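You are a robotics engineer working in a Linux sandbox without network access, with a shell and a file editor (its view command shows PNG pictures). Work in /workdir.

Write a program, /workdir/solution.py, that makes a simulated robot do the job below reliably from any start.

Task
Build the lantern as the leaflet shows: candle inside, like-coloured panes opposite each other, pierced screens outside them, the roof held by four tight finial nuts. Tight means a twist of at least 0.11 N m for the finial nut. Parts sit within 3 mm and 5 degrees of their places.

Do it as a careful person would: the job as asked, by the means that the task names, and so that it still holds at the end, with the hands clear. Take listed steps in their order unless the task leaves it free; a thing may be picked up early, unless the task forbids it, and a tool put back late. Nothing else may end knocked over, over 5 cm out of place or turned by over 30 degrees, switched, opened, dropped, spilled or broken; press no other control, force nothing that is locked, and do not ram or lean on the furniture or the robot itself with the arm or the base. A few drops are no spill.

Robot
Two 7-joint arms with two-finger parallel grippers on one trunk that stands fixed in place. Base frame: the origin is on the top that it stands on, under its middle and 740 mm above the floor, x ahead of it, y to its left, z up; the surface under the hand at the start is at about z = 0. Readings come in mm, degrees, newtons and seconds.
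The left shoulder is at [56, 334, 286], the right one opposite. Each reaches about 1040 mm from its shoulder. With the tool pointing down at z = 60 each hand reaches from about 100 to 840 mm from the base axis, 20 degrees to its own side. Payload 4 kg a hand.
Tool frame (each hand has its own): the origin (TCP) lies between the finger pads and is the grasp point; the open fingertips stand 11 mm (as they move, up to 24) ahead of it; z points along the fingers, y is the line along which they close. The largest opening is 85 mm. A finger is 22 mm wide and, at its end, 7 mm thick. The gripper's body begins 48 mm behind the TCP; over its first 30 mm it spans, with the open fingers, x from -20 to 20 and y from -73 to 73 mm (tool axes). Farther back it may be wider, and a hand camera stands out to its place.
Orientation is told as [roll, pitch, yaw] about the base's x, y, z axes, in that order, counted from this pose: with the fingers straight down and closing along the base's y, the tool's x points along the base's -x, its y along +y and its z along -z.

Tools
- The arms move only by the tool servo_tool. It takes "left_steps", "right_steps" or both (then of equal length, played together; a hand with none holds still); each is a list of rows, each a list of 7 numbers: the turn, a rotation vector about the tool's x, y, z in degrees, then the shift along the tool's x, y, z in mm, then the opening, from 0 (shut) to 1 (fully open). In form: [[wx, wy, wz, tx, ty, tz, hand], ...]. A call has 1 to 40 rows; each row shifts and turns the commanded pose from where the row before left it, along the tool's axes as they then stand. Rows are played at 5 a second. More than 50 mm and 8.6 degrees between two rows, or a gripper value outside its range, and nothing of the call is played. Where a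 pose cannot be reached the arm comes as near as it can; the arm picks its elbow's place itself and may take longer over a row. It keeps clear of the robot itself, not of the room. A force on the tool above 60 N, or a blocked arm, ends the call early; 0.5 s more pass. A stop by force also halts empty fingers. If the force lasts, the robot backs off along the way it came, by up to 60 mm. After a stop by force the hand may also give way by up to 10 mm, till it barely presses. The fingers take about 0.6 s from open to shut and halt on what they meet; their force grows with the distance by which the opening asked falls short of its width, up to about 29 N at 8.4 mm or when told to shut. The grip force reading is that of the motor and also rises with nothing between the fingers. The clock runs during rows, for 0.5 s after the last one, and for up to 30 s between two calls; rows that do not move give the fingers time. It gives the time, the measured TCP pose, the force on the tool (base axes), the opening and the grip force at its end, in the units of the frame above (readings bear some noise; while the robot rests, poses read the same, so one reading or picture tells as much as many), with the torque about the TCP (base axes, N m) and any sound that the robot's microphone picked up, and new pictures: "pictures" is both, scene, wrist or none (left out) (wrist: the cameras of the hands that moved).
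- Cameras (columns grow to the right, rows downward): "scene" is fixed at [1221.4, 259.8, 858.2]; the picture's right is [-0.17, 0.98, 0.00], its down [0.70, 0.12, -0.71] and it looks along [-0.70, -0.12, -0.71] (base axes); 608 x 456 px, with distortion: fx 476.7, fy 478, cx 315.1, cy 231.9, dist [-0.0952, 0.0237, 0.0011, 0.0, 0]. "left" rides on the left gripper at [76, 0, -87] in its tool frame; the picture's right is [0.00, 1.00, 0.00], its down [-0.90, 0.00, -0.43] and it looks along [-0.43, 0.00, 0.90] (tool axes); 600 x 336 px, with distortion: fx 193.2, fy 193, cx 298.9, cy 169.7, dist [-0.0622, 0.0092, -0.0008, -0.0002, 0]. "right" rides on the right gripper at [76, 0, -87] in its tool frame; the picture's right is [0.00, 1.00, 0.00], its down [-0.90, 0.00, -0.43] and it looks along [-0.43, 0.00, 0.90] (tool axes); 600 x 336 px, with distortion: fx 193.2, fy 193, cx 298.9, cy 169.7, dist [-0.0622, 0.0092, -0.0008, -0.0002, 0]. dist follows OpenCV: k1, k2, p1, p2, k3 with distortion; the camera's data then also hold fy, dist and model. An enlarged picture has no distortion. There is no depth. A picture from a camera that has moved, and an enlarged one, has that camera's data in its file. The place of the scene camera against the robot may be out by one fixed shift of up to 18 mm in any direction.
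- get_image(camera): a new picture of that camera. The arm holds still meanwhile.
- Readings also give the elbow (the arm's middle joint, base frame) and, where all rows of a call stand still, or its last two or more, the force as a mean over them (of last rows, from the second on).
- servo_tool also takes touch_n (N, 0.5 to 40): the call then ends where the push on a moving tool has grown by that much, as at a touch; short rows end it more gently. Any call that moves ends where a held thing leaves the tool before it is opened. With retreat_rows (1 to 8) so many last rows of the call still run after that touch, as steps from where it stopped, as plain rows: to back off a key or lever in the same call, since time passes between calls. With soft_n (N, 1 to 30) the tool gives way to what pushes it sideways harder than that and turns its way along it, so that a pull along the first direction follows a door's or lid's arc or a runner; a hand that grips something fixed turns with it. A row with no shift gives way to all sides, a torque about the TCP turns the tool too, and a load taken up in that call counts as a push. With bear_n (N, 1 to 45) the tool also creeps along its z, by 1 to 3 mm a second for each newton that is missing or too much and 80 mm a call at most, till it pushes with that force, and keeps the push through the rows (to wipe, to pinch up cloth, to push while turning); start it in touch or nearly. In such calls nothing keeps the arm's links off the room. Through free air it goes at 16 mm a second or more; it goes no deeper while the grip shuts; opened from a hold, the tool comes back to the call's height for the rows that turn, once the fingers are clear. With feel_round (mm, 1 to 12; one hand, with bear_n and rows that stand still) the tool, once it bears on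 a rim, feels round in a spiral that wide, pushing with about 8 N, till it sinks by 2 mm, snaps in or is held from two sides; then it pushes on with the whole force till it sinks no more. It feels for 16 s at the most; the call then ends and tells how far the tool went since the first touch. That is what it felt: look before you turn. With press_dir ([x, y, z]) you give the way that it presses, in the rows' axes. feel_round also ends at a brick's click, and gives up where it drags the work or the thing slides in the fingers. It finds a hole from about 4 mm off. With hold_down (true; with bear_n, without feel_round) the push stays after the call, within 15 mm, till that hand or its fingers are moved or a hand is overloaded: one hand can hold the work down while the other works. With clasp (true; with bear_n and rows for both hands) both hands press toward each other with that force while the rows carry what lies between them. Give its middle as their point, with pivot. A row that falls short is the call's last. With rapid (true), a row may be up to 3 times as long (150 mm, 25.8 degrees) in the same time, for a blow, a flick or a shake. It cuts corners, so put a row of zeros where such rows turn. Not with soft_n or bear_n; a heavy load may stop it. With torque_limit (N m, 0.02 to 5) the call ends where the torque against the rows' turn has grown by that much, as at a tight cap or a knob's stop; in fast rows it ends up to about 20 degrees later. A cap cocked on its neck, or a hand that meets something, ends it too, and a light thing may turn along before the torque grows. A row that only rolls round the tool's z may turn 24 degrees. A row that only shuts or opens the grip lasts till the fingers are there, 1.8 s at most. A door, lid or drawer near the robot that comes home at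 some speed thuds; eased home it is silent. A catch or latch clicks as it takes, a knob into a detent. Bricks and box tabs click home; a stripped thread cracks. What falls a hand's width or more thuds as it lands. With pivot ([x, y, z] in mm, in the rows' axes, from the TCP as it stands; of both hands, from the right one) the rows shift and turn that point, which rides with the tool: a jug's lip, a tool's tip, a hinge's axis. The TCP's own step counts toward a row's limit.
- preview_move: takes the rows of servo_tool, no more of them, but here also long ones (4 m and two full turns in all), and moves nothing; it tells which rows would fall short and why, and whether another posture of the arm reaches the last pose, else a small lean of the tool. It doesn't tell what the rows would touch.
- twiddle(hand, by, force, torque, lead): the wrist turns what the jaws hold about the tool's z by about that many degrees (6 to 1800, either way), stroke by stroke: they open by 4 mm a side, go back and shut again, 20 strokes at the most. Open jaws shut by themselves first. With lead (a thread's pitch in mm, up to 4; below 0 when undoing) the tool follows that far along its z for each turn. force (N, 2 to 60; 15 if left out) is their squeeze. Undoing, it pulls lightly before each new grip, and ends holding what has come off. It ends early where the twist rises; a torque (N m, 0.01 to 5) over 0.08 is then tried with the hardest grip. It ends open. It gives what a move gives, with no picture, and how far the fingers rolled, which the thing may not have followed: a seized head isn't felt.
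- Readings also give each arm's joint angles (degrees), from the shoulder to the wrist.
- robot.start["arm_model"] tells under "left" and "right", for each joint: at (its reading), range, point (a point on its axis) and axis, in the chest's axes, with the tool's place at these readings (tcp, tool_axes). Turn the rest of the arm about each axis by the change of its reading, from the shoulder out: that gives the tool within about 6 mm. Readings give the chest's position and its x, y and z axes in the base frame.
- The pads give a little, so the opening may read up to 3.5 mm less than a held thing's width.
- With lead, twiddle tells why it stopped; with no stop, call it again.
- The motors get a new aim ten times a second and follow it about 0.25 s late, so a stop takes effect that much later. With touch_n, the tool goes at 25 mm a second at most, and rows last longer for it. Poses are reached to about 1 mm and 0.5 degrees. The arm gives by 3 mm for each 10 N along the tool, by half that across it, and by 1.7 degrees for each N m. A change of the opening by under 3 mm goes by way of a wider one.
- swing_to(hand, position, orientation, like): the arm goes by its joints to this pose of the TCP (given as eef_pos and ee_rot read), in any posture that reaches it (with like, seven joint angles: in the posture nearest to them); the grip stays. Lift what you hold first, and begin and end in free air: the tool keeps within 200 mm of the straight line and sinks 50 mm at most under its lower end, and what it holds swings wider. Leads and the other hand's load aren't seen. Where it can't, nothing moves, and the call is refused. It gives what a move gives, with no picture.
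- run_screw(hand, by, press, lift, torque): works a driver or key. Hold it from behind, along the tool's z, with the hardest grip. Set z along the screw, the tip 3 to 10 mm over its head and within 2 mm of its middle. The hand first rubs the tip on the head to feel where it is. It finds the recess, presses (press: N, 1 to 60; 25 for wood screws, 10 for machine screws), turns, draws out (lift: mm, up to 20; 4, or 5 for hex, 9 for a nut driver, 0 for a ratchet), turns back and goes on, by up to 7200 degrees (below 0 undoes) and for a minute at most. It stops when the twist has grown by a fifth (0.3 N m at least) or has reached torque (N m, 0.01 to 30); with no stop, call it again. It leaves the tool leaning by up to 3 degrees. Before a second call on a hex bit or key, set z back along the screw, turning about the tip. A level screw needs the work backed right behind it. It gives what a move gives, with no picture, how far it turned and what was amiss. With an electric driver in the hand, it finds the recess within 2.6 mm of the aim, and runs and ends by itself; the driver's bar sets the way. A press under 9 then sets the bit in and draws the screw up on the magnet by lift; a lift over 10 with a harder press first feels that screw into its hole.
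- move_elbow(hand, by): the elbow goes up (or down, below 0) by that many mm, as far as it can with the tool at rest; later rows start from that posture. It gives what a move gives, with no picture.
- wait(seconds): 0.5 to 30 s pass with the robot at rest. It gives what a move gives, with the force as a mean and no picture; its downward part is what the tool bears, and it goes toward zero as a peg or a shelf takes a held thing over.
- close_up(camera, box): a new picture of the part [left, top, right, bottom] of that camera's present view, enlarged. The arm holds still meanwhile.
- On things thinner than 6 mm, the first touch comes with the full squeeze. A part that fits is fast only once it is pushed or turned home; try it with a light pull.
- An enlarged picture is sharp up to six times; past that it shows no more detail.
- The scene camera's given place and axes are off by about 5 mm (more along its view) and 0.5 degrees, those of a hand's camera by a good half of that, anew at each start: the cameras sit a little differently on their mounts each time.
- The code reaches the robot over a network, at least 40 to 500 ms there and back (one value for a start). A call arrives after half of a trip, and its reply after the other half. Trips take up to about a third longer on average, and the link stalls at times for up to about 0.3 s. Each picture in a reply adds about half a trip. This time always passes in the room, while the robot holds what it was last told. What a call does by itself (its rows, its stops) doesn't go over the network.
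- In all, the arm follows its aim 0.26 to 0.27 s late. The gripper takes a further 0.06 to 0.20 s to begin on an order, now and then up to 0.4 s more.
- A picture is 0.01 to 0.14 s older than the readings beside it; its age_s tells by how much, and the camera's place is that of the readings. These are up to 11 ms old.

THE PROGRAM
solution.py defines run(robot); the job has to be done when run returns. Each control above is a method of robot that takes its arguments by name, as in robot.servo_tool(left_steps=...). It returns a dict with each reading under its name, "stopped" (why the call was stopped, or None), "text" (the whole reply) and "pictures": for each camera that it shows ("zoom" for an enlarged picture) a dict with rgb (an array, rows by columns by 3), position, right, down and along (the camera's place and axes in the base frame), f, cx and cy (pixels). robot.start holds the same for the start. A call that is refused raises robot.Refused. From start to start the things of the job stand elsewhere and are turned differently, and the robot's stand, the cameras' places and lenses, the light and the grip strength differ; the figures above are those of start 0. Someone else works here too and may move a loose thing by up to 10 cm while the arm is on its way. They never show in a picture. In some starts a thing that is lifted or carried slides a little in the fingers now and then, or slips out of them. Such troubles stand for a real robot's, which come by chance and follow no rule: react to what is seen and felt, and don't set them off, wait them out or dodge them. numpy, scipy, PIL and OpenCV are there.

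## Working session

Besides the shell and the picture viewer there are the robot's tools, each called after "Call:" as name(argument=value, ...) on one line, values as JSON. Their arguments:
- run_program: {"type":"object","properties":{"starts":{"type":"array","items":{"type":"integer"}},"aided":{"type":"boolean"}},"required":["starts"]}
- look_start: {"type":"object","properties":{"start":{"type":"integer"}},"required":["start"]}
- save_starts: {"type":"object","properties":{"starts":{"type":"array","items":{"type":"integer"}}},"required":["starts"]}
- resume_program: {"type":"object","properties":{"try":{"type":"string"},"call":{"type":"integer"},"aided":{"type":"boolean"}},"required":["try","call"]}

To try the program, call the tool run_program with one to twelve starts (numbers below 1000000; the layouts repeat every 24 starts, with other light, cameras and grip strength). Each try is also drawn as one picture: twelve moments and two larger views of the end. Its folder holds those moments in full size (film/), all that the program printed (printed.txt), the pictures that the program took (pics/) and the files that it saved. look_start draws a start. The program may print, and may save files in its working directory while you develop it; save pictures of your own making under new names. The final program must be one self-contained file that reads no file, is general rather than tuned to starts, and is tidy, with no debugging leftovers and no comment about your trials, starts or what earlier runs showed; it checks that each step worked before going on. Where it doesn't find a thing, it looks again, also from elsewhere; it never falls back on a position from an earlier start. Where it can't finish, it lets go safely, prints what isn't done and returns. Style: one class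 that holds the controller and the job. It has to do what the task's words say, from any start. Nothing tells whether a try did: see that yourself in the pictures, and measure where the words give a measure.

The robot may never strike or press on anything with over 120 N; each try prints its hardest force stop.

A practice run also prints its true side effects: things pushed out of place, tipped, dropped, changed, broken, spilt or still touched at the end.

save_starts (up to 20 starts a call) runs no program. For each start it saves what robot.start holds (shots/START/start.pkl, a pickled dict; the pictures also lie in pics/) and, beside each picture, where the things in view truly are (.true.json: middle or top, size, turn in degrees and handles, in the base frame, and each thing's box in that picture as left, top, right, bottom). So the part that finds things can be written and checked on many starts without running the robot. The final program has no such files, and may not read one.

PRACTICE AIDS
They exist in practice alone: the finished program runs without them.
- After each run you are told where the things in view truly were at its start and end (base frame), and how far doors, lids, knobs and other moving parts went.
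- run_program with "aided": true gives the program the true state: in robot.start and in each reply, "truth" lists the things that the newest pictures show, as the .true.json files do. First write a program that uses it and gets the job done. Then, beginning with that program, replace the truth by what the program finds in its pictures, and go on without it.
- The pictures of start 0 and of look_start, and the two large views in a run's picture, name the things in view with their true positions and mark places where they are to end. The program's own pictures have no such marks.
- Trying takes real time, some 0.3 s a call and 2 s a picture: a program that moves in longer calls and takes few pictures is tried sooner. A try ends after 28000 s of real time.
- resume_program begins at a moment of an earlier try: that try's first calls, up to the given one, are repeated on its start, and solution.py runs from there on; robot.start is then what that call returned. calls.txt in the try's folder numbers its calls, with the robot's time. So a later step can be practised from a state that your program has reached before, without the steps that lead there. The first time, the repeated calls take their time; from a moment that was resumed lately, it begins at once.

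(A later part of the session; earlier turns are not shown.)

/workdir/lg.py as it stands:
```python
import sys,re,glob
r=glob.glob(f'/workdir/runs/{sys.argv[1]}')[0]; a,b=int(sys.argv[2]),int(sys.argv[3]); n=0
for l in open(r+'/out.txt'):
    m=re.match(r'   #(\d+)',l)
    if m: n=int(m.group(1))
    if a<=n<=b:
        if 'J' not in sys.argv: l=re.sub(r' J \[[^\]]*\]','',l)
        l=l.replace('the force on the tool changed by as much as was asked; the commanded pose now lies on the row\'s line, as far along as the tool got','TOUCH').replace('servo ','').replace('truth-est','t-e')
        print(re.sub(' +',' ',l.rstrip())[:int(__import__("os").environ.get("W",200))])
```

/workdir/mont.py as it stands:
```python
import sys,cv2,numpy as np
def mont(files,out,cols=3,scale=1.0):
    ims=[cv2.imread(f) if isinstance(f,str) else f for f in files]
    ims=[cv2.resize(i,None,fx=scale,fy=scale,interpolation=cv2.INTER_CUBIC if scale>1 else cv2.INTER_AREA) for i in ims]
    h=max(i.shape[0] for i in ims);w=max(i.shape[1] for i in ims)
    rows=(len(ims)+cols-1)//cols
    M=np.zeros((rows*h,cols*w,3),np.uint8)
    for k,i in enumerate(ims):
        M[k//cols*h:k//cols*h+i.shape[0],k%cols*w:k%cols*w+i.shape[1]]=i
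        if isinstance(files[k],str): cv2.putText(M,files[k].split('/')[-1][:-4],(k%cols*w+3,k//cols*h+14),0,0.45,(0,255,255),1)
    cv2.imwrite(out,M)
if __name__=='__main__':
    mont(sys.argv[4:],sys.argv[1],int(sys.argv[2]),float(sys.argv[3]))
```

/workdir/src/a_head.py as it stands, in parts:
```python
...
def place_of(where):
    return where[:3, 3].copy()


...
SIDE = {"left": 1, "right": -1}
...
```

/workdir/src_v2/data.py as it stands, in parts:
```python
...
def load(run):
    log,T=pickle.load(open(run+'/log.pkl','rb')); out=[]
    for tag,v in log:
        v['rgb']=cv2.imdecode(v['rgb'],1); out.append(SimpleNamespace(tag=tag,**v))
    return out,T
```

```bash
cd /workdir && cat sub.py && grep -h -A12 "STEP set_sheet \['screen'" runs/022_start2/out.txt | head -40 | cut -c1-200; W=220 python3 lg.py 022_start4 60 130 2>/dev/null | head -120
```

```text
def sub(f,a,b,n=1):
    p=f'/workdir/src/{f}.py'; s=open(p).read(); assert s.count(a)==n,(f,a,s.count(a)); open(p,'w').write(s.replace(a,b))
STEP set_sheet ['screen', 0] # 165 cpu 23
   #166 390s servo r [313.0, -177.6, 206.6] [-0.2, 0.0, -149.2] o 85.1 F [1.1, -0.6, 1.0] J [ 26   6  -5 121   0  53   0] 
     match #167 screen 0.60 [ 378.2 -139.5    8. ] y127.1 t0.0
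  inspect right screen True [ 378.2 -139.5    8. ] y127.1 t0.0
      screen truth-est [0.8 1.5 0. ] yaw -0.1 tilt 1 0.0
  choose screen ('take tw69 lean0 hold', '[  0.   0. 105.] y180.0 t180.0', False) 0.0s
   #168 394s servo r [378.4, -138.3, 171.3] [0.1, -0.1, -52.7] o 26.4 F [-0.3, -0.2, -1.0] J [ 18  19 -17 112   7  50  89] 
     match #169 screen 0.56 [ 378.4 -138.8    8. ] y-52.8 t0.0
  confirm screen True [-0.2  0.3  0. ]
      screen truth-est [1.  1.2 0. ] yaw -0.1 tilt 1 0.0
   #170 396s servo r [378.3, -138.5, 162.8] [0.1, -0.1, -52.7] o 26.4 F [-0.3, 0.1, -0.4] J [ 18  20 -17 113   8  48  88] 
   #171 400s servo r [378.4, -138.1, 111.3] [0.1, -0.1, -52.7] o 26.4 F [-0.3, 0.0, 0.5] J [ 19  26 -15 116  11  39  86] 
   #172 402s servo r [378.8, -137.9, 111.6] [0.3, -0.1, -52.7] o 2.6 F [0.7, 0.3, 0.1] J [ 19  26 -15 116  11  39  86] 
--
STEP set_sheet ['screen', 90] # 184 cpu 25
   #185 438s servo r [270.6, -208.6, 205.9] [-0.1, 0.1, -150.1] o 85.1 F [-0.5, 0.3, 0.1] J [ 42  -1  12 129   0  52   0] 
     match #186 screen 0.58 [ 337.1 -170.5    8. ] y127.0 t0.0
  inspect right screen True [ 337.1 -170.5    8. ] y127.0 t0.0
      screen truth-est [-0.1  0.5  0. ] yaw -0.0 tilt 1 0.0
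  choose screen ('take tw66 lean0 hold', '[  0.   0. 105.] y180.0 t180.0', False) 0.0s
   #187 443s servo r [336.7, -169.7, 171.6] [-0.1, 0.3, -53.2] o 26.1 F [-0.5, -1.2, 0.6] J [ 37  12   8 121  -3  47 100] 
     match #188 screen 0.86 [ 336.6 -170.7    8. ] y-53.0 t0.0
  confirm screen True [-0.6 -0.2  0. ]
      screen truth-est [0.5 0.7 0. ] yaw -0.0 tilt 1 0.0
   #189 444s servo r [336.2, -170.1, 163.1] [-0.2, 0.3, -53.2] o 26.1 F [0.0, -0.3, -0.4] J [ 37  13   8 122  -3  45 100] 
   #190 448s servo r [335.6, -169.2, 111.9] [-0.2, 0.3, -53.2] o 26.1 F [-0.9, -0.1, 0.1] J [ 35  20   7 126  -4  34 102] 
   #191 450s servo r [336.0, -169.0, 112.2] [0.5, 0.3, -53.0] o 2.2 F [1.7, 1.2, 0.3] J [ 35  20   7 127  -5  34 102] 
--
STEP set_sheet ['screen', 180] # 203 cpu 26
   #204 486s servo r [228.0, -237.4, 208.0] [0.1, 0.1, -151.4] o 85.2 F [-0.5, 0.6, 0.8] J [ 51 -10  19 135   4  54  -6] 
     match #205 screen 0.68 [ 294.2 -203.     8. ] y126.9 t0.0
  inspect right screen True [ 294.2 -203.     8. ] y126.9 t0.0
      screen truth-est [0.8 1.  0. ] yaw 0.1 tilt 1 0.0
  choose screen ('take tw64 lean0 hold', '[  0.   0. 105.] y180.0 t180.0', False) 0.0s
   #206 490s servo r [293.8, -202.0, 173.5] [-0.1, 0.0, -53.4] o 26.2 F [-0.5, 0.5, 0.8] J [ 52   6  26 130  -3  45 103] 
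     match #207 screen 0.81 [ 294.1 -202.7    8. ] y-53.1 t0.0
  confirm screen True [-0.1  0.2  0. ]
      screen truth-est [0.9 0.8 0. ] yaw 0.1 tilt 1 0.0
   #208 492s servo r [293.2, -202.8, 165.1] [-0.1, 0.0, -53.5] o 26.2 F [-0.6, -0.8, -0.1] J [ 51   7  26 130  -4  44 104] 
   #209 496s servo r [293.6, -202.5, 113.3] [-0.1, 0.0, -53.0] o 26.2 F [0.5, -0.5, -0.6] J [ 50  15  26 135 -13  32 113] 
 #61 150s r [431.5, -57.0, 366.5] [0.6, -46.2, 89.8] o 70.2 F [-0.1, -1.1, -0.2]
 #62 154s r [431.7, -19.7, 330.4] [0.6, -46.2, 89.7] o 70.2 F [0.4, 0.8, -0.4]
 #63 156s r [431.7, -19.8, 331.4] [0.6, -46.2, 89.7] o 44.1 F [-0.6, 0.3, 1.2]
 #64 158s l [430.7, 7.8, 309.0] [-7.6, 43.2, 90.6] o 75.2 F [0.1, -0.3, -0.3]
 #65 161s l [422.0, 49.1, 353.4] [-7.6, 43.2, 90.6] o 75.2 F [0.7, -0.2, -0.2]
 #66 165s l [440.8, 401.8, 377.4] [0.1, 0.0, 179.8] o 75.2 F [-0.4, -0.3, 0.0]
 #67 172s r [354.7, 122.1, 236.3] [0.2, 0.1, -91.5] o 44.1 F [-0.6, 0.2, 0.0]
 HELD candle t-e [0.2 0.2 0.1] yaw 1.3 tilt 1 0.2
 match #68 frame 0.58 [355. 121.6 0. ] y88.6 t0.0
 confirm frame True [-0.1 0.1 0. ]
 frame t-e [0. 0.4 0. ] yaw 0.4 tilt 0 0.0
 HELD candle t-e [0.2 0.2 0.1] yaw 1.3 tilt 1 0.2
 match #69 candle 0.47 [353.3 128.5 184.8] y-134.9 t2.5
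 regard candle slid 7.6
 AFTER candle t-e [-3.8 0.2 4.7] yaw -0.1 tilt 1 2.2
 #70 177s r [357.8, 116.9, 218.5] [0.0, -2.1, -48.0] o 44.1 F [-0.3, 0.1, -0.7]
 #71 184s r [357.8, 118.4, 90.6] [0.1, -2.1, -47.9] o 44.1 F [-0.1, -0.4, 0.7] stopped in row 29 (right hand): TOUCH
 lower 20.8
 #72 187s r [356.3, 119.0, 252.6] [0.2, -2.1, -47.9] o 44.1 F [0.3, -0.6, 0.2]
 #73 191s r [350.0, 117.9, 230.1] [0.0, -1.8, -138.0] o 44.1 F [-0.7, -0.1, 0.4]
 HELD candle t-e [-4.3 -0.1 4.5] yaw 0.4 tilt 2 0.3
 match #74 frame 0.63 [354.7 121.9 0. ] y88.6 t0.0
 confirm frame True [-0.2 0.2 0. ]
 frame t-e [0.3 0.1 0. ] yaw 0.4 tilt 0 0.0
 HELD candle t-e [-4.3 -0.1 4.5] yaw 0.4 tilt 2 0.3
 match #75 candle 0.71 [349.1 116.7 175.1] y163.7 t2.5
 regard candle slid 6.9
 AFTER candle t-e [-0.3 -0.1 1.1] yaw 0.4 tilt 2 2.4
 #76 195s r [354.5, 120.9, 222.2] [0.1, 1.0, -123.1] o 44.1 F [0.8, -0.4, 0.3]
 #77 202s r [353.2, 120.8, 88.8] [0.1, 1.0, -123.0] o 44.1 F [0.1, 0.1, -0.3] stopped in row 29 (right hand): TOUCH
 lower 15.8
 #78 205s r [353.0, 119.5, 251.6] [0.0, 1.1, -123.0] o 44.1 F [0.3, -0.3, 0.1]
 #79 207s r [352.2, 120.5, 235.5] [0.0, 1.1, -123.0] o 44.1 F [0.2, 0.1, 0.6]
 HELD candle t-e [-0.2 0.4 1.5] yaw -0.7 tilt 1 0.5
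 match #80 frame 0.71 [354.9 121.7 0. ] y88.6 t0.0
 confirm frame True [ 0.2 -0.2 0. ]
 frame t-e [0.1 0.3 0. ] yaw 0.4 tilt 0 0.0
 HELD candle t-e [-0.2 0.4 1.5] yaw -0.7 tilt 1 0.5
 match #81 candle 0.49 [353.4 121.7 174.7] y174.8 t15.1
 regard candle slid 5.8
 AFTER candle t-e [10.2 0.4 -5.6] yaw 2.7 tilt 1 14.7
 #82 211s r [360.9, 133.8, 227.0] [0.2, -13.5, -120.7] o 44.1 F [0.3, 0.0, 1.7]
 #83 218s r [362.4, 132.0, 98.2] [-0.2, -13.4, -120.7] o 43.8 F [0.8, -1.0, 0.1] stopped in row 29 (right hand): TOUCH
 lower 20.9
 #84 221s r [360.5, 130.3, 261.2] [-0.1, -13.3, -120.7] o 43.8 F [0.3, -1.0, -0.7]
 #85 223s r [362.0, 130.9, 240.5] [-0.1, -13.4, -120.7] o 43.8 F [0.2, 0.2, 0.6]
 HELD candle t-e [10.7 0.1 -5.5] yaw -2.4 tilt 14 0.3
 match #86 frame 0.67 [355.2 121.8 0. ] y88.7 t0.0
 confirm frame True [0.3 0.1 0. ]
 frame t-e [-0.2 0.2 0. ] yaw 0.3 tilt 0 0.0
 HELD candle t-e [10.7 0.1 -5.5] yaw -2.4 tilt 14 0.3
 match #87 candle 0.36 [363.5 128.9 188.6] y127.8 t25.2
 regard candle slid 14.9
 AFTER candle t-e [16. 0.1 -3.3] yaw 0.5 tilt 14 24.3
 #88 228s r [348.3, 141.3, 215.7] [0.0, -37.5, -71.0] o 43.8 F [-0.4, 0.5, -0.3]
 #89 233s r [347.5, 142.0, 124.1] [0.0, -37.5, -71.0] o 43.8 F [0.0, 0.0, -1.1] stopped in row 21 (right hand): TOUCH
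 lower 58.8
 #90 236s r [348.0, 140.0, 244.3] [0.5, -37.5, -71.4] o 43.8 F [-0.7, -1.0, 0.1] right hand out of reach, approached as far as the arm can: row 9 (row 9: joint 6 at its end (1 is at the shoulder); short by 12.0 mm and 0.
the candle: the candle does not go into its ring
 #91 238s l [440.8, 401.8, 377.4] [0.1, 0.0, 179.8] o 75.2 F [-0.4, 0.5, 0.0]
 #92 244s r [167.9, 226.9, 93.5] [0.1, -37.8, 65.6] o 43.8 F [0.2, -0.7, -0.7]
 HELD candle t-e [17.2 0. 2.2] yaw 1.8 tilt 36 0.1
 match #93 candle 0.29 [175.9 246.5 38.1] y-81.1 t1.4
 regard candle slid 0.0
 AFTER candle t-e [17.2 0. 2.2] yaw 1.8 tilt 36 0.1
 #94 247s r [167.9, 227.0, 83.0] [0.1, -37.8, 65.6] o 43.8 F [0.5, -0.4, 0.3]
 #95 249s r [168.0, 227.5, 62.8] [0.2, -37.9, 65.0] o 43.8 F [-0.5, -1.0, 2.6]
 #96 251s r [167.7, 226.8, 62.7] [0.0, -38.2, 65.1] o 43.8 F [0.6, -0.2, 1.7] stopped in row 3 (right hand): TOUCH
 lower 15.4
 #97 253s r [167.9, 227.1, 62.9] [0.2, -37.5, 65.0] o 71.0 F [-0.9, 0.0, -0.6]
 #98 255s r [153.5, 192.6, 109.9] [0.2, -37.5, 65.0] o 71.0 F [0.1, 0.2, -0.3]
 #99 264s r [340.7, -372.4, 375.6] [0.0, 0.1, -180.0] o 71.0 F [0.2, -0.8, -0.6]
 #100 268s swing r [339.6, -370.5, 375.6] [0.1, 0.2, -180.0] o 71.0 F [0.4, -0.1, -0.4]
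STEP set_candle [] # 100 cpu 19
 #101 273s l [71.5, 256.5, 298.5] [0.0, 0.0, 98.2] o 85.3 F [-0.3, -0.8, -0.2]
 #103 277s l [87.7, 278.9, 298.1] [0.1, 0.3, 117.0] o 85.3 F [0.6, -0.1, 0.4] left hand out of reach, approached as far as the arm can: row 3 (row 3: the arm would meet the robot's body; short by 5.0 mm and 4.0 degrees)
the candle: the left arm could not get to [134. 345. 298.]
 #104 282s l [439.2, 400.4, 377.0] [-0.2, -0.1, 179.9] o 85.3 F [-0.8, -0.2, 0.4]
 #105 286s swing l [440.2, 399.8, 375.8] [0.2, 0.0, 179.9] o 85.3 F [-0.3, -0.1, -0.7]
 #106 288s r [340.3, -369.9, 376.7] [-0.3, -0.4, -180.0] o 71.0 F [-0.1, 0.4, 0.1]
STEP set_candle [] # 106 cpu 20
 #107 293s l [71.1, 254.9, 297.3] [-0.2, -0.3, 98.6] o 85.3 F [-0.4, 0.7, -0.2]
 #109 298s l [86.9, 277.2, 298.5] [0.0, -0.1, 117.1] o 85.3 F [0.3, -0.3, -0.1] left hand out of reach, approached as far as the arm can: row 3 (row 3: the arm would meet the robot's body; short by 5.0 mm and 4.0 degrees
the candle: the left arm could not get to [134. 345. 298.]
 #110 302s l [439.8, 400.2, 375.7] [0.1, 0.0, 179.9] o 85.3 F [-0.3, -0.1, -0.6]
 #111 306s swing l [439.7, 399.7, 376.0] [-0.3, -0.1, 180.0] o 85.3 F [0.1, 0.2, -0.9]
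 #112 308s r [339.2, -370.0, 376.5] [0.1, 0.2, -180.0] o 71.0 F [-0.3, 0.3, 0.0]
STEP set_candle [] # 112 cpu 21
 #113 313s l [71.6, 255.2, 298.6] [-0.3, 0.3, 98.4] o 85.3 F [0.8, 1.5, -0.8]
 #115 317s l [84.6, 274.9, 298.6] [0.0, 0.4, 113.3] o 85.3 F [-1.0, 1.2, 0.3] left hand out of reach, approached as far as the arm can: row 3 (row 3: the arm would meet the robot's body; short by 9.0 mm and 8.0 degrees)
the candle: the left arm could not get to [134. 345. 298.]
 #116 321s l [438.6, 395.2, 375.5] [-0.1, 0.0, 179.8] o 85.3 F [0.0, -0.7, -0.3]
 #117 323s r [339.0, -370.1, 375.6] [0.1, 0.2, -180.0] o 71.0 F [-0.2, 0.2, -0.2]
Not done: the candle, orange pane 1, orange pane 2, purple pane 1, purple pane 2, screen 1, screen 2, screen 3, screen 4, the roof, nut 1, tightening nut 1, nut 2, tightening nut 2, nut 3, tightening nut 3, nut 4, tighte
```

```bash
cd /workdir && grep -n "STEP set_nut" runs/022_start3/out.txt | head; awk '/STEP set_nut/{c++} c==1' runs/022_start3/out.txt | grep -v match | cut -c1-260 | head -70
```

```text
438:STEP set_nut [] # 280 cpu 32
490:STEP set_nut [] # 313 cpu 37
542:STEP set_nut [] # 346 cpu 42
594:STEP set_nut [] # 379 cpu 47
611:STEP set_nut [] # 387 cpu 54
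664:STEP set_nut [] # 422 cpu 61
772:STEP set_nut [] # 496 cpu 86
STEP set_nut [] # 280 cpu 32
   #281 605s servo l [336.2, 120.0, 298.2] [0.1, -0.1, 142.9] o 85.2 F [-0.1, -0.5, 0.2] J [ 32   7  -6 101   1  72  -1] 
   #283 608s servo l [406.4, 290.0, 299.8] [0.0, 0.1, 172.7] o 85.2 F [0.1, 0.3, 0.3] J [ 14   6   8 101  -1  72   2] 
  inspect left nut True [469.2 159.    0. ] y0.0 t0.0
      nut truth-est [0.8 1.  0. ] yaw -4.0 tilt 0 0.0
  choose nut ('take tw-52 lean0 hold', '[ 0.  0. 24.] y180.0 t180.0', False) 0.1s
   #285 614s servo l [466.6, 158.9, 84.0] [0.1, -0.1, 75.0] o 35.2 F [-0.4, -0.4, 1.5] J [ 17  35  -9 105   8  41  75] 
  confirm nut True [0.1 0.1 0. ]
      nut truth-est [0.7 0.9 0. ] yaw -4.0 tilt 0 0.0
   #287 616s servo l [467.5, 159.1, 77.0] [0.1, -0.1, 75.0] o 35.2 F [-0.9, 0.3, 0.4] J [ 17  36  -9 105   8  40  75] 
   #288 620s servo l [469.6, 159.1, 25.2] [0.1, -0.1, 75.0] o 35.2 F [0.3, -0.1, 0.0] J [ 17  42  -8 106  10  32  74] 
   #289 621s servo l [469.6, 159.1, 25.2] [0.0, -0.1, 75.0] o 21.8 F [0.2, 0.4, -0.4] J [ 17  42  -8 106  10  32  74] 
  confirm nut True [0.6 0.6 0. ]
      nut truth-est [0.1 0.3 0. ] yaw -4.0 tilt 0 0.0
   #291 623s servo l [468.8, 159.8, 45.3] [0.1, -0.1, 75.0] o 21.8 F [0.7, 0.2, -1.7] J [ 17  39  -8 106   9  35  74] 
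     HELD nut truth-est [-0.6  0.1  0.1] yaw -4.0 tilt 0 0.1
  regard nut slid 0.7
     AFTER nut truth-est [-0.6  0.1 -0.6] yaw -4.0 tilt 0 0.1
   #293 627s servo l [527.5, 41.8, 227.7] [0.0, 0.2, 117.0] o 21.8 F [-0.6, 0.1, -0.9] J [30 36 -2 70  1 73 31] 
     HELD nut truth-est [ 0.2  0.4 -0.2] yaw -4.0 tilt 0 0.3
  confirm stud True [-0.9  0.4  0. ]
     HELD nut truth-est [ 0.2  0.4 -0.2] yaw -4.0 tilt 0 0.3
  regard nut slid 0.9
     AFTER nut truth-est [0.2 0.4 0.7] yaw -4.0 tilt 0 0.3
   #296 629s servo l [526.8, 43.0, 202.2] [0.0, 0.1, 117.0] o 21.8 F [-0.3, -0.1, -0.6] J [30 37 -2 74  1 69 31] 
   #297 632s servo l [527.6, 42.5, 184.4] [0.0, 0.1, 117.0] o 21.8 F [-0.5, -0.8, 0.6] J [30 38 -2 75  1 67 30] stopped in row 15 (left hand): the force on the tool changed by as much as was asked; the commanded pose now lies on the row's line, as far along as
  lower 4.9
   #298 640s servo l [526.8, 43.2, 178.6] [0.1, -0.2, 42.2] o 21.8 F [-2.9, 2.1, 6.0] J [ 20  40 -21  75  15  67  95] 
   #299 643s servo l [526.8, 43.3, 178.6] [0.1, -0.1, 42.2] o 21.8 F [-2.6, -1.4, -6.6] J [ 20  40 -21  75  15  67  95] 
   #300 644s servo l [526.8, 43.3, 178.6] [0.1, -0.1, 42.2] o 21.8 F [-3.5, 0.7, -1.1] J [ 20  40 -21  75  15  68  95] 
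   #301 646s servo l [526.8, 43.3, 178.6] [0.1, -0.2, 42.2] o 35.4 F [0.3, -0.2, -0.6] J [ 20  40 -21  75  15  67  95] 
   #302 648s servo l [527.2, 43.9, 203.0] [0.1, -0.2, 42.2] o 35.4 F [0.2, 0.2, -0.6] J [ 20  39 -22  73  14  71  96] 
STEP tighten [] # 302 cpu 36
   #303 653s servo l [525.7, 41.9, 216.8] [0.2, 0.0, 148.4] o 35.4 F [0.5, -0.4, 0.5] J [32 36  1 72 -1 72  1] 
   #304 656s servo l [527.6, 43.0, 182.9] [0.2, 0.0, 148.4] o 35.4 F [0.2, -0.4, 0.4] J [32 38  1 75 -1 67  1] 
   #305 717s twidd l [527.3, 43.7, 182.5] [0.6, 0.1, -41.6] o 32.0 F [-0.2, -0.2, -0.4] J [  7  47 -49  74  36  74 165] fingers rolled: 910.0 | strokes: 6
   #306 788s twidd l [527.2, 44.2, 181.2] [0.2, -1.0, -42.0] o 32.0 F [0.0, 0.1, -0.8] J [  6  47 -51  76  37  73 164] fingers rolled: 900.0 | strokes: 6
   #307 826s twidd l [527.7, 45.1, 180.7] [-0.6, -0.2, 67.1] o 32.0 F [0.2, -0.3, 0.0] J [ 18  40 -25  76  18  67  68] fingers rolled: 296.0 | strokes: 4 | stopped: the twist at the wrist rose to the torque asked for
   #308 827s servo l [528.2, 44.8, 227.3] [-0.6, -0.2, 67.1] o 34.7 F [-0.6, -1.3, -0.1] J [ 18  38 -26  71  17  74  70] 
   #309 829s servo l [528.2, 44.9, 227.2] [-0.6, -0.2, 67.1] o 0.0 F [-0.3, -0.4, 0.4] J [ 18  38 -26  71  17  74  70] 
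   #310 830s servo l [528.5, 45.5, 209.2] [-0.6, -0.2, 67.1] o 0.0 F [0.2, -0.4, 0.7] J [ 18  39 -26  73  17  72  69] 
   #311 833s servo l [528.0, 45.0, 202.7] [-0.9, -0.2, 67.1] o 0.0 F [0.0, -0.5, 0.7] J [ 18  39 -26  74  17  70  69] stopped in row 9 (left hand): the force on the tool changed by as much as was asked; the commanded pose now lies on the row's line, as far alo
   #312 834s servo l [527.8, 46.3, 233.2] [-0.9, -0.1, 67.1] o 0.0 F [-0.8, -0.3, -0.2] J [ 18  38 -26  71  16  74  70] 
  probe 0.2
   #313 838s servo l [436.4, 399.9, 374.6] [0.1, 0.2, -179.6] o 0.0 F [0.7, 0.6, -0.3] J [-10   9   1  84   0  87  11] 
```

```bash
cd /workdir && for s in 3 7 9 14 23; do echo == $s; grep -v match runs/022_start$s/out.txt | awk '/STEP set_nut/{p=1} p' | grep -A5 "  lower" | grep -v "HELD\|confirm\|truth" | cut -c1-130 | awk '{print}' | head -40; done | sed 's/J \[[^]]*\]//' | head -150
```

```text
== 3
  lower 4.9
   #298 640s servo l [526.8, 43.2, 178.6] [0.1, -0.2, 42.2] o 21.8 F [-2.9, 2.1, 6.0]  
   #299 643s servo l [526.8, 43.3, 178.6] [0.1, -0.1, 42.2] o 21.8 F [-2.6, -1.4, -6.6]  
   #300 644s servo l [526.8, 43.3, 178.6] [0.1, -0.1, 42.2] o 21.8 F [-3.5, 0.7, -1.1]  
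   #301 646s servo l [526.8, 43.3, 178.6] [0.1, -0.2, 42.2] o 35.4 F [0.3, -0.2, -0.6]  
   #302 648s servo l [527.2, 43.9, 203.0] [0.1, -0.2, 42.2] o 35.4 F [0.2, 0.2, -0.6]  
--
  lower 0.4
   #331 876s servo l [479.3, -101.5, 178.0] [-0.3, -0.1, 42.2] o 21.3 F [-3.4, 4.8, 4.9]  
   #332 879s servo l [479.3, -101.5, 178.0] [-0.2, -0.1, 42.1] o 21.3 F [0.6, 2.8, -5.8]  
   #333 880s servo l [479.7, -102.2, 178.1] [-0.2, -0.1, 42.1] o 21.3 F [-1.9, 3.3, -1.3]  
   #334 882s servo l [479.6, -102.1, 178.1] [-0.3, -0.1, 42.1] o 34.6 F [0.0, 0.0, -0.7]  
   #335 884s servo l [480.1, -103.0, 202.8] [-0.3, -0.1, 42.1] o 34.6 F [0.0, -0.5, -0.3]  
--
  lower 5.1
   #364 1112s servo l [429.1, -8.6, 177.9] [0.4, 0.1, 41.7] o 21.4 F [-8.4, 1.3, 5.3]  
   #365 1114s servo l [429.6, -7.9, 177.9] [0.5, 0.1, 41.8] o 21.4 F [-6.3, 0.8, -3.4]  
   #366 1116s servo l [429.5, -7.6, 177.7] [0.4, 0.0, 41.8] o 21.4 F [-8.8, 3.7, 1.9]  
   #367 1118s servo l [429.4, -7.6, 177.6] [0.3, 0.0, 41.8] o 34.9 F [0.9, 0.6, -0.6]  
   #368 1119s servo l [433.2, -8.3, 203.0] [0.2, 0.0, 41.8] o 34.9 F [-0.2, 0.4, -0.8]  
--
  lower -0.2
   #417 1383s servo l [576.1, -52.0, 177.8] [-0.1, 0.2, 56.9] o 21.4 F [-1.4, 1.3, 5.3]  
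   #418 1386s servo l [576.1, -52.0, 177.8] [0.0, 0.1, 56.9] o 21.4 F [-1.3, 3.0, -1.0]  
   #419 1387s servo l [576.0, -52.3, 177.8] [0.0, 0.1, 56.9] o 21.4 F [-0.2, 0.4, -2.2]  stopped in
   #420 1391s servo l [581.5, -49.9, 244.2] [-1.2, 1.5, 132.7] o 21.5 F [4.4, 6.1, 13.9]  
nut 4: the left arm could not get to [575. -52. 224.]
== 7
  lower -0.9
   #273 657s servo l [487.3, 109.9, 177.8] [-0.3, -0.2, 33.2] o 21.9 F [1.8, 0.5, 3.8]  
   #274 659s servo l [487.3, 109.9, 177.8] [-0.4, -0.1, 33.1] o 21.9 F [1.6, 0.2, -5.1]  
   #275 661s servo l [487.2, 109.9, 177.8] [-0.5, -0.1, 33.1] o 21.9 F [3.0, 0.6, -0.8]  
   #276 663s servo l [486.2, 109.6, 176.9] [-0.2, -0.1, 33.2] o 34.6 F [-0.8, -0.6, -0.2]  
   #277 664s servo l [486.3, 109.8, 202.4] [-0.2, -0.1, 33.2] o 35.2 F [-0.4, 0.6, 0.3]  
--
  lower -0.9
   #306 901s servo l [419.3, -25.8, 177.8] [-0.4, -0.1, 33.4] o 21.7 F [-2.5, 0.6, 5.6]  
   #307 904s servo l [419.1, -25.7, 177.9] [-0.4, -0.1, 33.4] o 21.7 F [1.0, -1.4, -8.0]  
   #308 906s servo l [419.1, -25.7, 177.8] [-0.4, -0.1, 33.4] o 21.7 F [2.2, 0.3, -1.5]  
   #309 907s servo l [418.2, -25.5, 177.7] [-0.4, -0.1, 32.9] o 34.8 F [0.4, -0.2, 0.3]  
   #310 909s servo l [418.8, -25.2, 202.8] [-0.5, -0.2, 32.9] o 34.8 F [0.4, 0.2, 0.2]  
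--
  lower -0.7
   #359 1182s servo l [385.2, 77.0, 177.9] [-0.3, 0.0, 48.2] o 21.7 F [0.6, 0.8, 6.4]  
   #360 1185s servo l [385.2, 77.0, 177.9] [-0.2, 0.0, 48.2] o 21.7 F [3.3, 0.5, -3.4]  
   #361 1187s servo l [385.2, 77.0, 177.9] [-0.2, 0.0, 48.2] o 21.7 F [2.0, 1.3, 0.3]  
   #362 1189s servo l [384.3, 75.9, 177.8] [-0.2, 0.0, 48.2] o 35.4 F [0.1, 0.6, -1.1]  
   #363 1190s servo l [384.4, 76.1, 202.4] [-0.2, 0.0, 48.2] o 35.4 F [-0.3, -0.4, 0.3]  
--
  lower 0.7
   #392 1421s servo l [481.7, 275.6, 35.6] [0.2, 4.2, 100.1] o 34.7 F [0.1, 0.8, -0.3]  
   #393 1423s servo l [479.4, 280.5, 96.5] [0.1, 4.1, 99.7] o 34.7 F [-0.9, -0.6, -1.3]  
   #394 1427s servo l [358.7, 201.7, 297.6] [0.0, 0.2, 156.6] o 85.0 F [0.2, 0.7, -0.5]  
   #396 1430s servo l [382.1, 378.6, 297.8] [0.0, 0.2, -171.5] o 85.0 F [-0.1, 1.0, 0.5]  
  inspect left nut True [481.6 274.7   8. ] y0.0 t0.0
--
  lower 0.3
   #411 1468s servo l [520.8, 7.8, 178.2] [-0.1, 0.2, 63.4] o 21.7 F [1.3, 1.2, 4.9]  
   #412 1470s servo l [520.8, 7.7, 178.2] [0.0, 0.2, 63.4] o 21.7 F [1.3, 0.9, -0.9]  
   #413 1472s servo l [520.3, 7.2, 178.2] [0.0, 0.3, 63.4] o 21.7 F [2.0, -1.1, -1.1]  stopped in r
   #414 1474s servo l [519.4, 7.4, 288.0] [-1.0, 0.1, 66.7] o 0.0 F [-0.5, 0.6, -0.4]  stopped in r
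nut 4: the nut slipped out of the fingers
== 9
  lower -0.9
   #324 728s servo l [463.5, 43.6, 177.9] [-0.2, 0.0, 49.2] o 21.5 F [-0.2, 1.5, 6.0]  
   #325 730s servo l [463.5, 43.6, 177.9] [-0.2, 0.1, 49.2] o 21.5 F [0.3, -1.1, -8.5]  
   #326 732s servo l [463.5, 43.6, 177.9] [-0.2, 0.0, 49.2] o 21.5 F [1.1, 0.5, -0.1]  
   #327 733s servo l [463.7, 43.3, 177.1] [-0.2, 0.0, 49.2] o 35.4 F [0.1, -0.4, 0.0]  
   #328 735s servo l [463.8, 43.9, 202.2] [-0.2, 0.0, 49.2] o 35.4 F [0.1, -0.5, 0.4]  
--
  lower 0.2
   #357 968s servo l [547.9, -83.1, 177.7] [0.0, 0.3, 49.7] o 21.6 F [-0.5, 0.1, 4.5]  
   #358 970s servo l [547.9, -83.1, 177.7] [0.1, 0.2, 49.7] o 21.6 F [0.8, -1.2, -1.8]  
   #359 972s servo l [547.9, -83.0, 177.9] [0.0, 0.3, 49.6] o 21.6 F [-0.2, 0.5, -2.8]  stopped in 
   #360 976s servo l [547.8, -83.5, 224.5] [-0.3, 0.0, 124.1] o 21.1 F [-0.1, -1.0, -0.1]  
--
  lower 1.8
   #429 1079s servo l [687.4, 36.8, 32.3] [0.0, -0.1, 120.2] o 34.5 F [-0.3, 0.6, 0.2]  
   #430 1081s servo l [687.0, 37.6, 93.2] [-0.1, -0.1, 120.2] o 34.5 F [0.5, 0.2, 0.7]  
   #431 1086s servo l [440.7, 399.1, 376.6] [0.0, -0.1, -180.0] o 34.5 F [-0.1, -0.3, 0.0]  
STEP set_nut [] # 431 cpu 66
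   #432 1089s servo l [540.9, -3.8, 296.0] [-0.1, 0.0, 145.3] o 85.2 F [-1.0, -0.4, -0.1]  
--
  lower -0.1
   #514 1217s servo l [693.8, 28.1, 24.2] [0.0, 0.0, 120.0] o 34.5 F [-0.2, 0.6, 0.0]  
   #515 1220s servo l [693.5, 28.3, 84.2] [0.0, 0.0, 120.0] o 34.5 F [0.2, 0.2, 0.2]  
   #516 1224s servo l [439.3, 398.4, 376.6] [0.1, -0.3, -180.0] o 34.5 F [0.4, 0.2, 0.0]  
STEP set_nut [] # 516 cpu 82
   #517 1227s servo l [604.9, 95.7, 298.6] [-0.2, -0.1, 157.1] o 85.0 F [0.8, 0.9, 0.0]  
--
  lower 0.9
   #661 1450s servo l [734.0, 162.8, 34.4] [-0.1, -0.2, 119.9] o 34.9 F [0.2, 0.4, 0.1]  
   #662 1453s servo l [734.2, 162.9, 94.3] [-0.2, -0.2, 119.9] o 34.9 F [0.3, -0.8, 0.8]  
   #663 1457s servo l [439.7, 399.4, 375.0] [0.0, 0.0, -179.9] o 34.9 F [-0.8, -0.3, 0.8]  
STEP set_nut [] # 663 cpu 109
   #664 1460s servo l [598.4, 95.6, 297.4] [-0.1, 0.4, 156.6] o 85.2 F [-0.4, 0.0, 0.3]  
--
  lower 0.5
   #788 1653s servo l [733.0, 162.6, 32.0] [0.1, 0.1, 120.3] o 35.0 F [0.2, -0.7, -0.6]  
   #789 1655s servo l [733.0, 162.1, 92.4] [0.1, 0.1, 120.3] o 35.0 F [-0.5, -0.1, -0.9]  
   #790 1660s servo l [438.8, 399.6, 374.7] [0.2, -0.1, -180.0] o 35.0 F [0.3, 0.5, -0.2]  
Not done: nut 2, tightening nut 2, nut 3, tightening nut 3, nut 4, tightening nut 4
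== 14
  lower 0.2
   #259 607s servo l [367.3, 205.4, 177.8] [-0.1, 0.0, 33.6] o 21.8 F [-0.7, 0.0, 6.6]  
   #260 609s servo l [366.7, 206.3, 177.8] [-0.1, 0.1, 33.6] o 21.8 F [0.6, -0.6, -8.7]  
   #261 611s servo l [366.8, 206.3, 177.8] [-0.2, 0.0, 33.6] o 21.8 F [-0.5, 0.9, -3.6]  
   #262 612s servo l [367.0, 206.0, 178.0] [-0.1, 0.0, 33.6] o 35.0 F [0.0, 0.5, -0.6]  
   #263 614s servo l [366.1, 205.3, 203.4] [-0.2, 0.0, 33.6] o 35.0 F [-0.2, 0.6, -1.1]  
--
  lower -0.8
   #292 851s servo l [337.2, 56.5, 178.0] [0.1, 0.1, 33.4] o 21.2 F [-4.6, 1.1, 5.8]  
   #293 854s servo l [337.4, 57.0, 178.4] [0.0, 0.2, 33.4] o 21.2 F [-1.0, -4.1, -6.2]  
   #294 855s servo l [337.2, 56.5, 178.0] [0.1, 0.1, 33.4] o 21.2 F [-3.1, -1.3, 0.3]  
   #295 857s servo l [337.7, 56.8, 178.1] [0.1, 0.1, 33.4] o 35.5 F [-0.5, -0.4, 0.5]  
   #296 859s servo l [338.1, 57.6, 202.3] [0.0, 0.1, 33.4] o 35.5 F [-0.7, 0.0, 0.4]  
--
  lower 0.2
   #325 1094s servo l [276.8, 145.4, 184.0] [0.0, -0.1, 48.9] o 21.5 F [0.0, 0.3, 3.3]  
   #326 1097s servo l [276.1, 146.1, 184.2] [0.0, 0.0, 48.9] o 21.5 F [0.7, -0.6, -10.7]  
   #327 1098s servo l [276.1, 146.2, 184.1] [0.0, -0.1, 48.9] o 21.5 F [-0.8, -0.4, -3.5]  
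   #328 1100s servo l [276.0, 146.4, 184.9] [0.0, -0.1, 48.9] o 35.7 F [-0.5, -0.5, 0.7]  
   #329 1102s servo l [276.2, 145.9, 209.4] [0.0, -0.1, 48.9] o 35.7 F [1.1, 0.6, -0.6]  
--
  lower 2.4
   #359 1339s servo l [506.6, 191.0, 37.0] [0.2, 8.3, 100.6] o 35.7 F [0.3, 0.2, 0.7]  
   #360 1341s servo l [505.8, 199.1, 96.9] [0.1, 8.3, 100.6] o 35.3 F [-1.2, -0.2, 0.7]  
   #361 1344s servo l [371.1, 135.9, 296.9] [-0.1, 0.0, 148.0] o 84.8 F [-0.4, -0.9, 0.2]  
   #363 1347s servo l [427.3, 310.4, 298.6] [0.0, 0.0, 176.7] o 84.8 F [0.0, -0.3, 0.3]  
  inspect left nut True [506.9 187.8   8. ] y0.0 t0.0
--
  lower 3.8
   #378 1382s servo l [426.0, 115.8, 177.7] [0.0, -0.1, 48.5] o 21.5 F [0.7, 0.6, 5.6]  
   #379 1385s servo l [426.0, 115.8, 177.8] [0.0, -0.2, 48.5] o 21.5 F [3.2, 0.4, -1.8]  
   #380 1386s servo l [426.0, 115.8, 177.9] [-0.1, -0.2, 48.5] o 21.5 F [1.8, -0.4, -1.4]  stopped 
   #381 1388s servo l [427.6, 117.2, 284.3] [-0.5, 0.0, 53.3] o 0.0 F [-0.8, -0.6, -0.1]  stopped i
nut 4: the nut slipped out of the fingers
== 23
  lower -2.2
   #279 633s servo l [539.4, 48.0, 177.8] [0.0, 0.3, 104.8] o 21.1 F [-2.5, 1.1, 4.1]  
   #280 636s servo l [539.4, 48.0, 177.8] [0.0, 0.3, 104.9] o 21.1 F [-3.2, -1.3, -3.9]  
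   #281 637s servo l [539.4, 48.0, 177.8] [0.0, 0.3, 104.9] o 21.1 F [-4.5, -0.3, 2.4]  
   #282 639s servo l [540.0, 48.2, 176.8] [0.1, 0.3, 104.9] o 34.6 F [0.2, -0.3, 0.4]  
   #283 640s servo l [540.3, 49.1, 202.6] [0.0, 0.4, 104.9] o 34.6 F [-0.2, -0.3, -0.6]  
--
  lower 1.6
   #312 873s servo l [429.9, -58.8, 180.0] [-0.1, 0.0, 14.7] o 21.2 F [-3.3, 2.4, 5.1]  
   #313 875s servo l [429.9, -58.8, 180.0] [-0.1, 0.1, 14.7] o 21.2 F [-3.0, 0.6, -1.6]  
   #314 876s servo l [430.3, -59.3, 180.0] [-0.1, 0.0, 14.8] o 21.2 F [-0.1, -1.1, -1.5]  stopped i
```

```bash
cd /workdir && cat > /tmp/e1.py <<'EOF'
import sys; sys.argv=['x']; sys.path.insert(0,'/workdir')
from show import *
R={}
for run in glob.glob('/workdir/runs/022_*'):
    for d in pickle.load(open(run+'/log.pkl','rb')):
        if 'inspect' in d['by'] or 'sweep' in d['by']:
            e=place_of(d['tool']@d['mount']); s=np.array([56,334*SIDE[d['hand']],0])
            R.setdefault((d['hand'],int(e[2]//50*50)),[]).append(norm((e-s)[:2]))
for k in sorted(R): print(k,len(R[k]),np.sort(R[k])[:8].round())
EOF
python3 /tmp/e1.py; grep -h "o [01]\.[0-9] F" runs/022_start*/out.txt | grep "servo r" | grep -o " o [0-9.]*" | sort | uniq -c
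```

```text
('left', 200) 3 [935. 935. 936.]
('left', 250) 22 [352. 358. 362. 451. 455. 457. 462. 488.]
('left', 300) 20 [355. 359. 364. 390. 391. 461. 486. 490.]
('left', 350) 296 [156. 157. 158. 273. 303. 321. 332. 356.]
('left', 450) 362 [374. 375. 377. 380. 380. 380. 381. 381.]
('right', 250) 123 [203. 206. 210. 210. 213. 213. 213. 213.]
('right', 300) 17 [227. 389. 520. 527. 537. 538. 540. 540.]
('right', 350) 12 [529. 539. 541. 546. 546. 546. 547. 549.]
('right', 400) 84 [295. 296. 301. 301. 303. 304. 304. 305.]
('right', 450) 184 [227. 228. 228. 249. 249. 249. 321. 322.]
    222  o 0.0
     48  o 0.1
     70  o 0.2
     17  o 0.3
```

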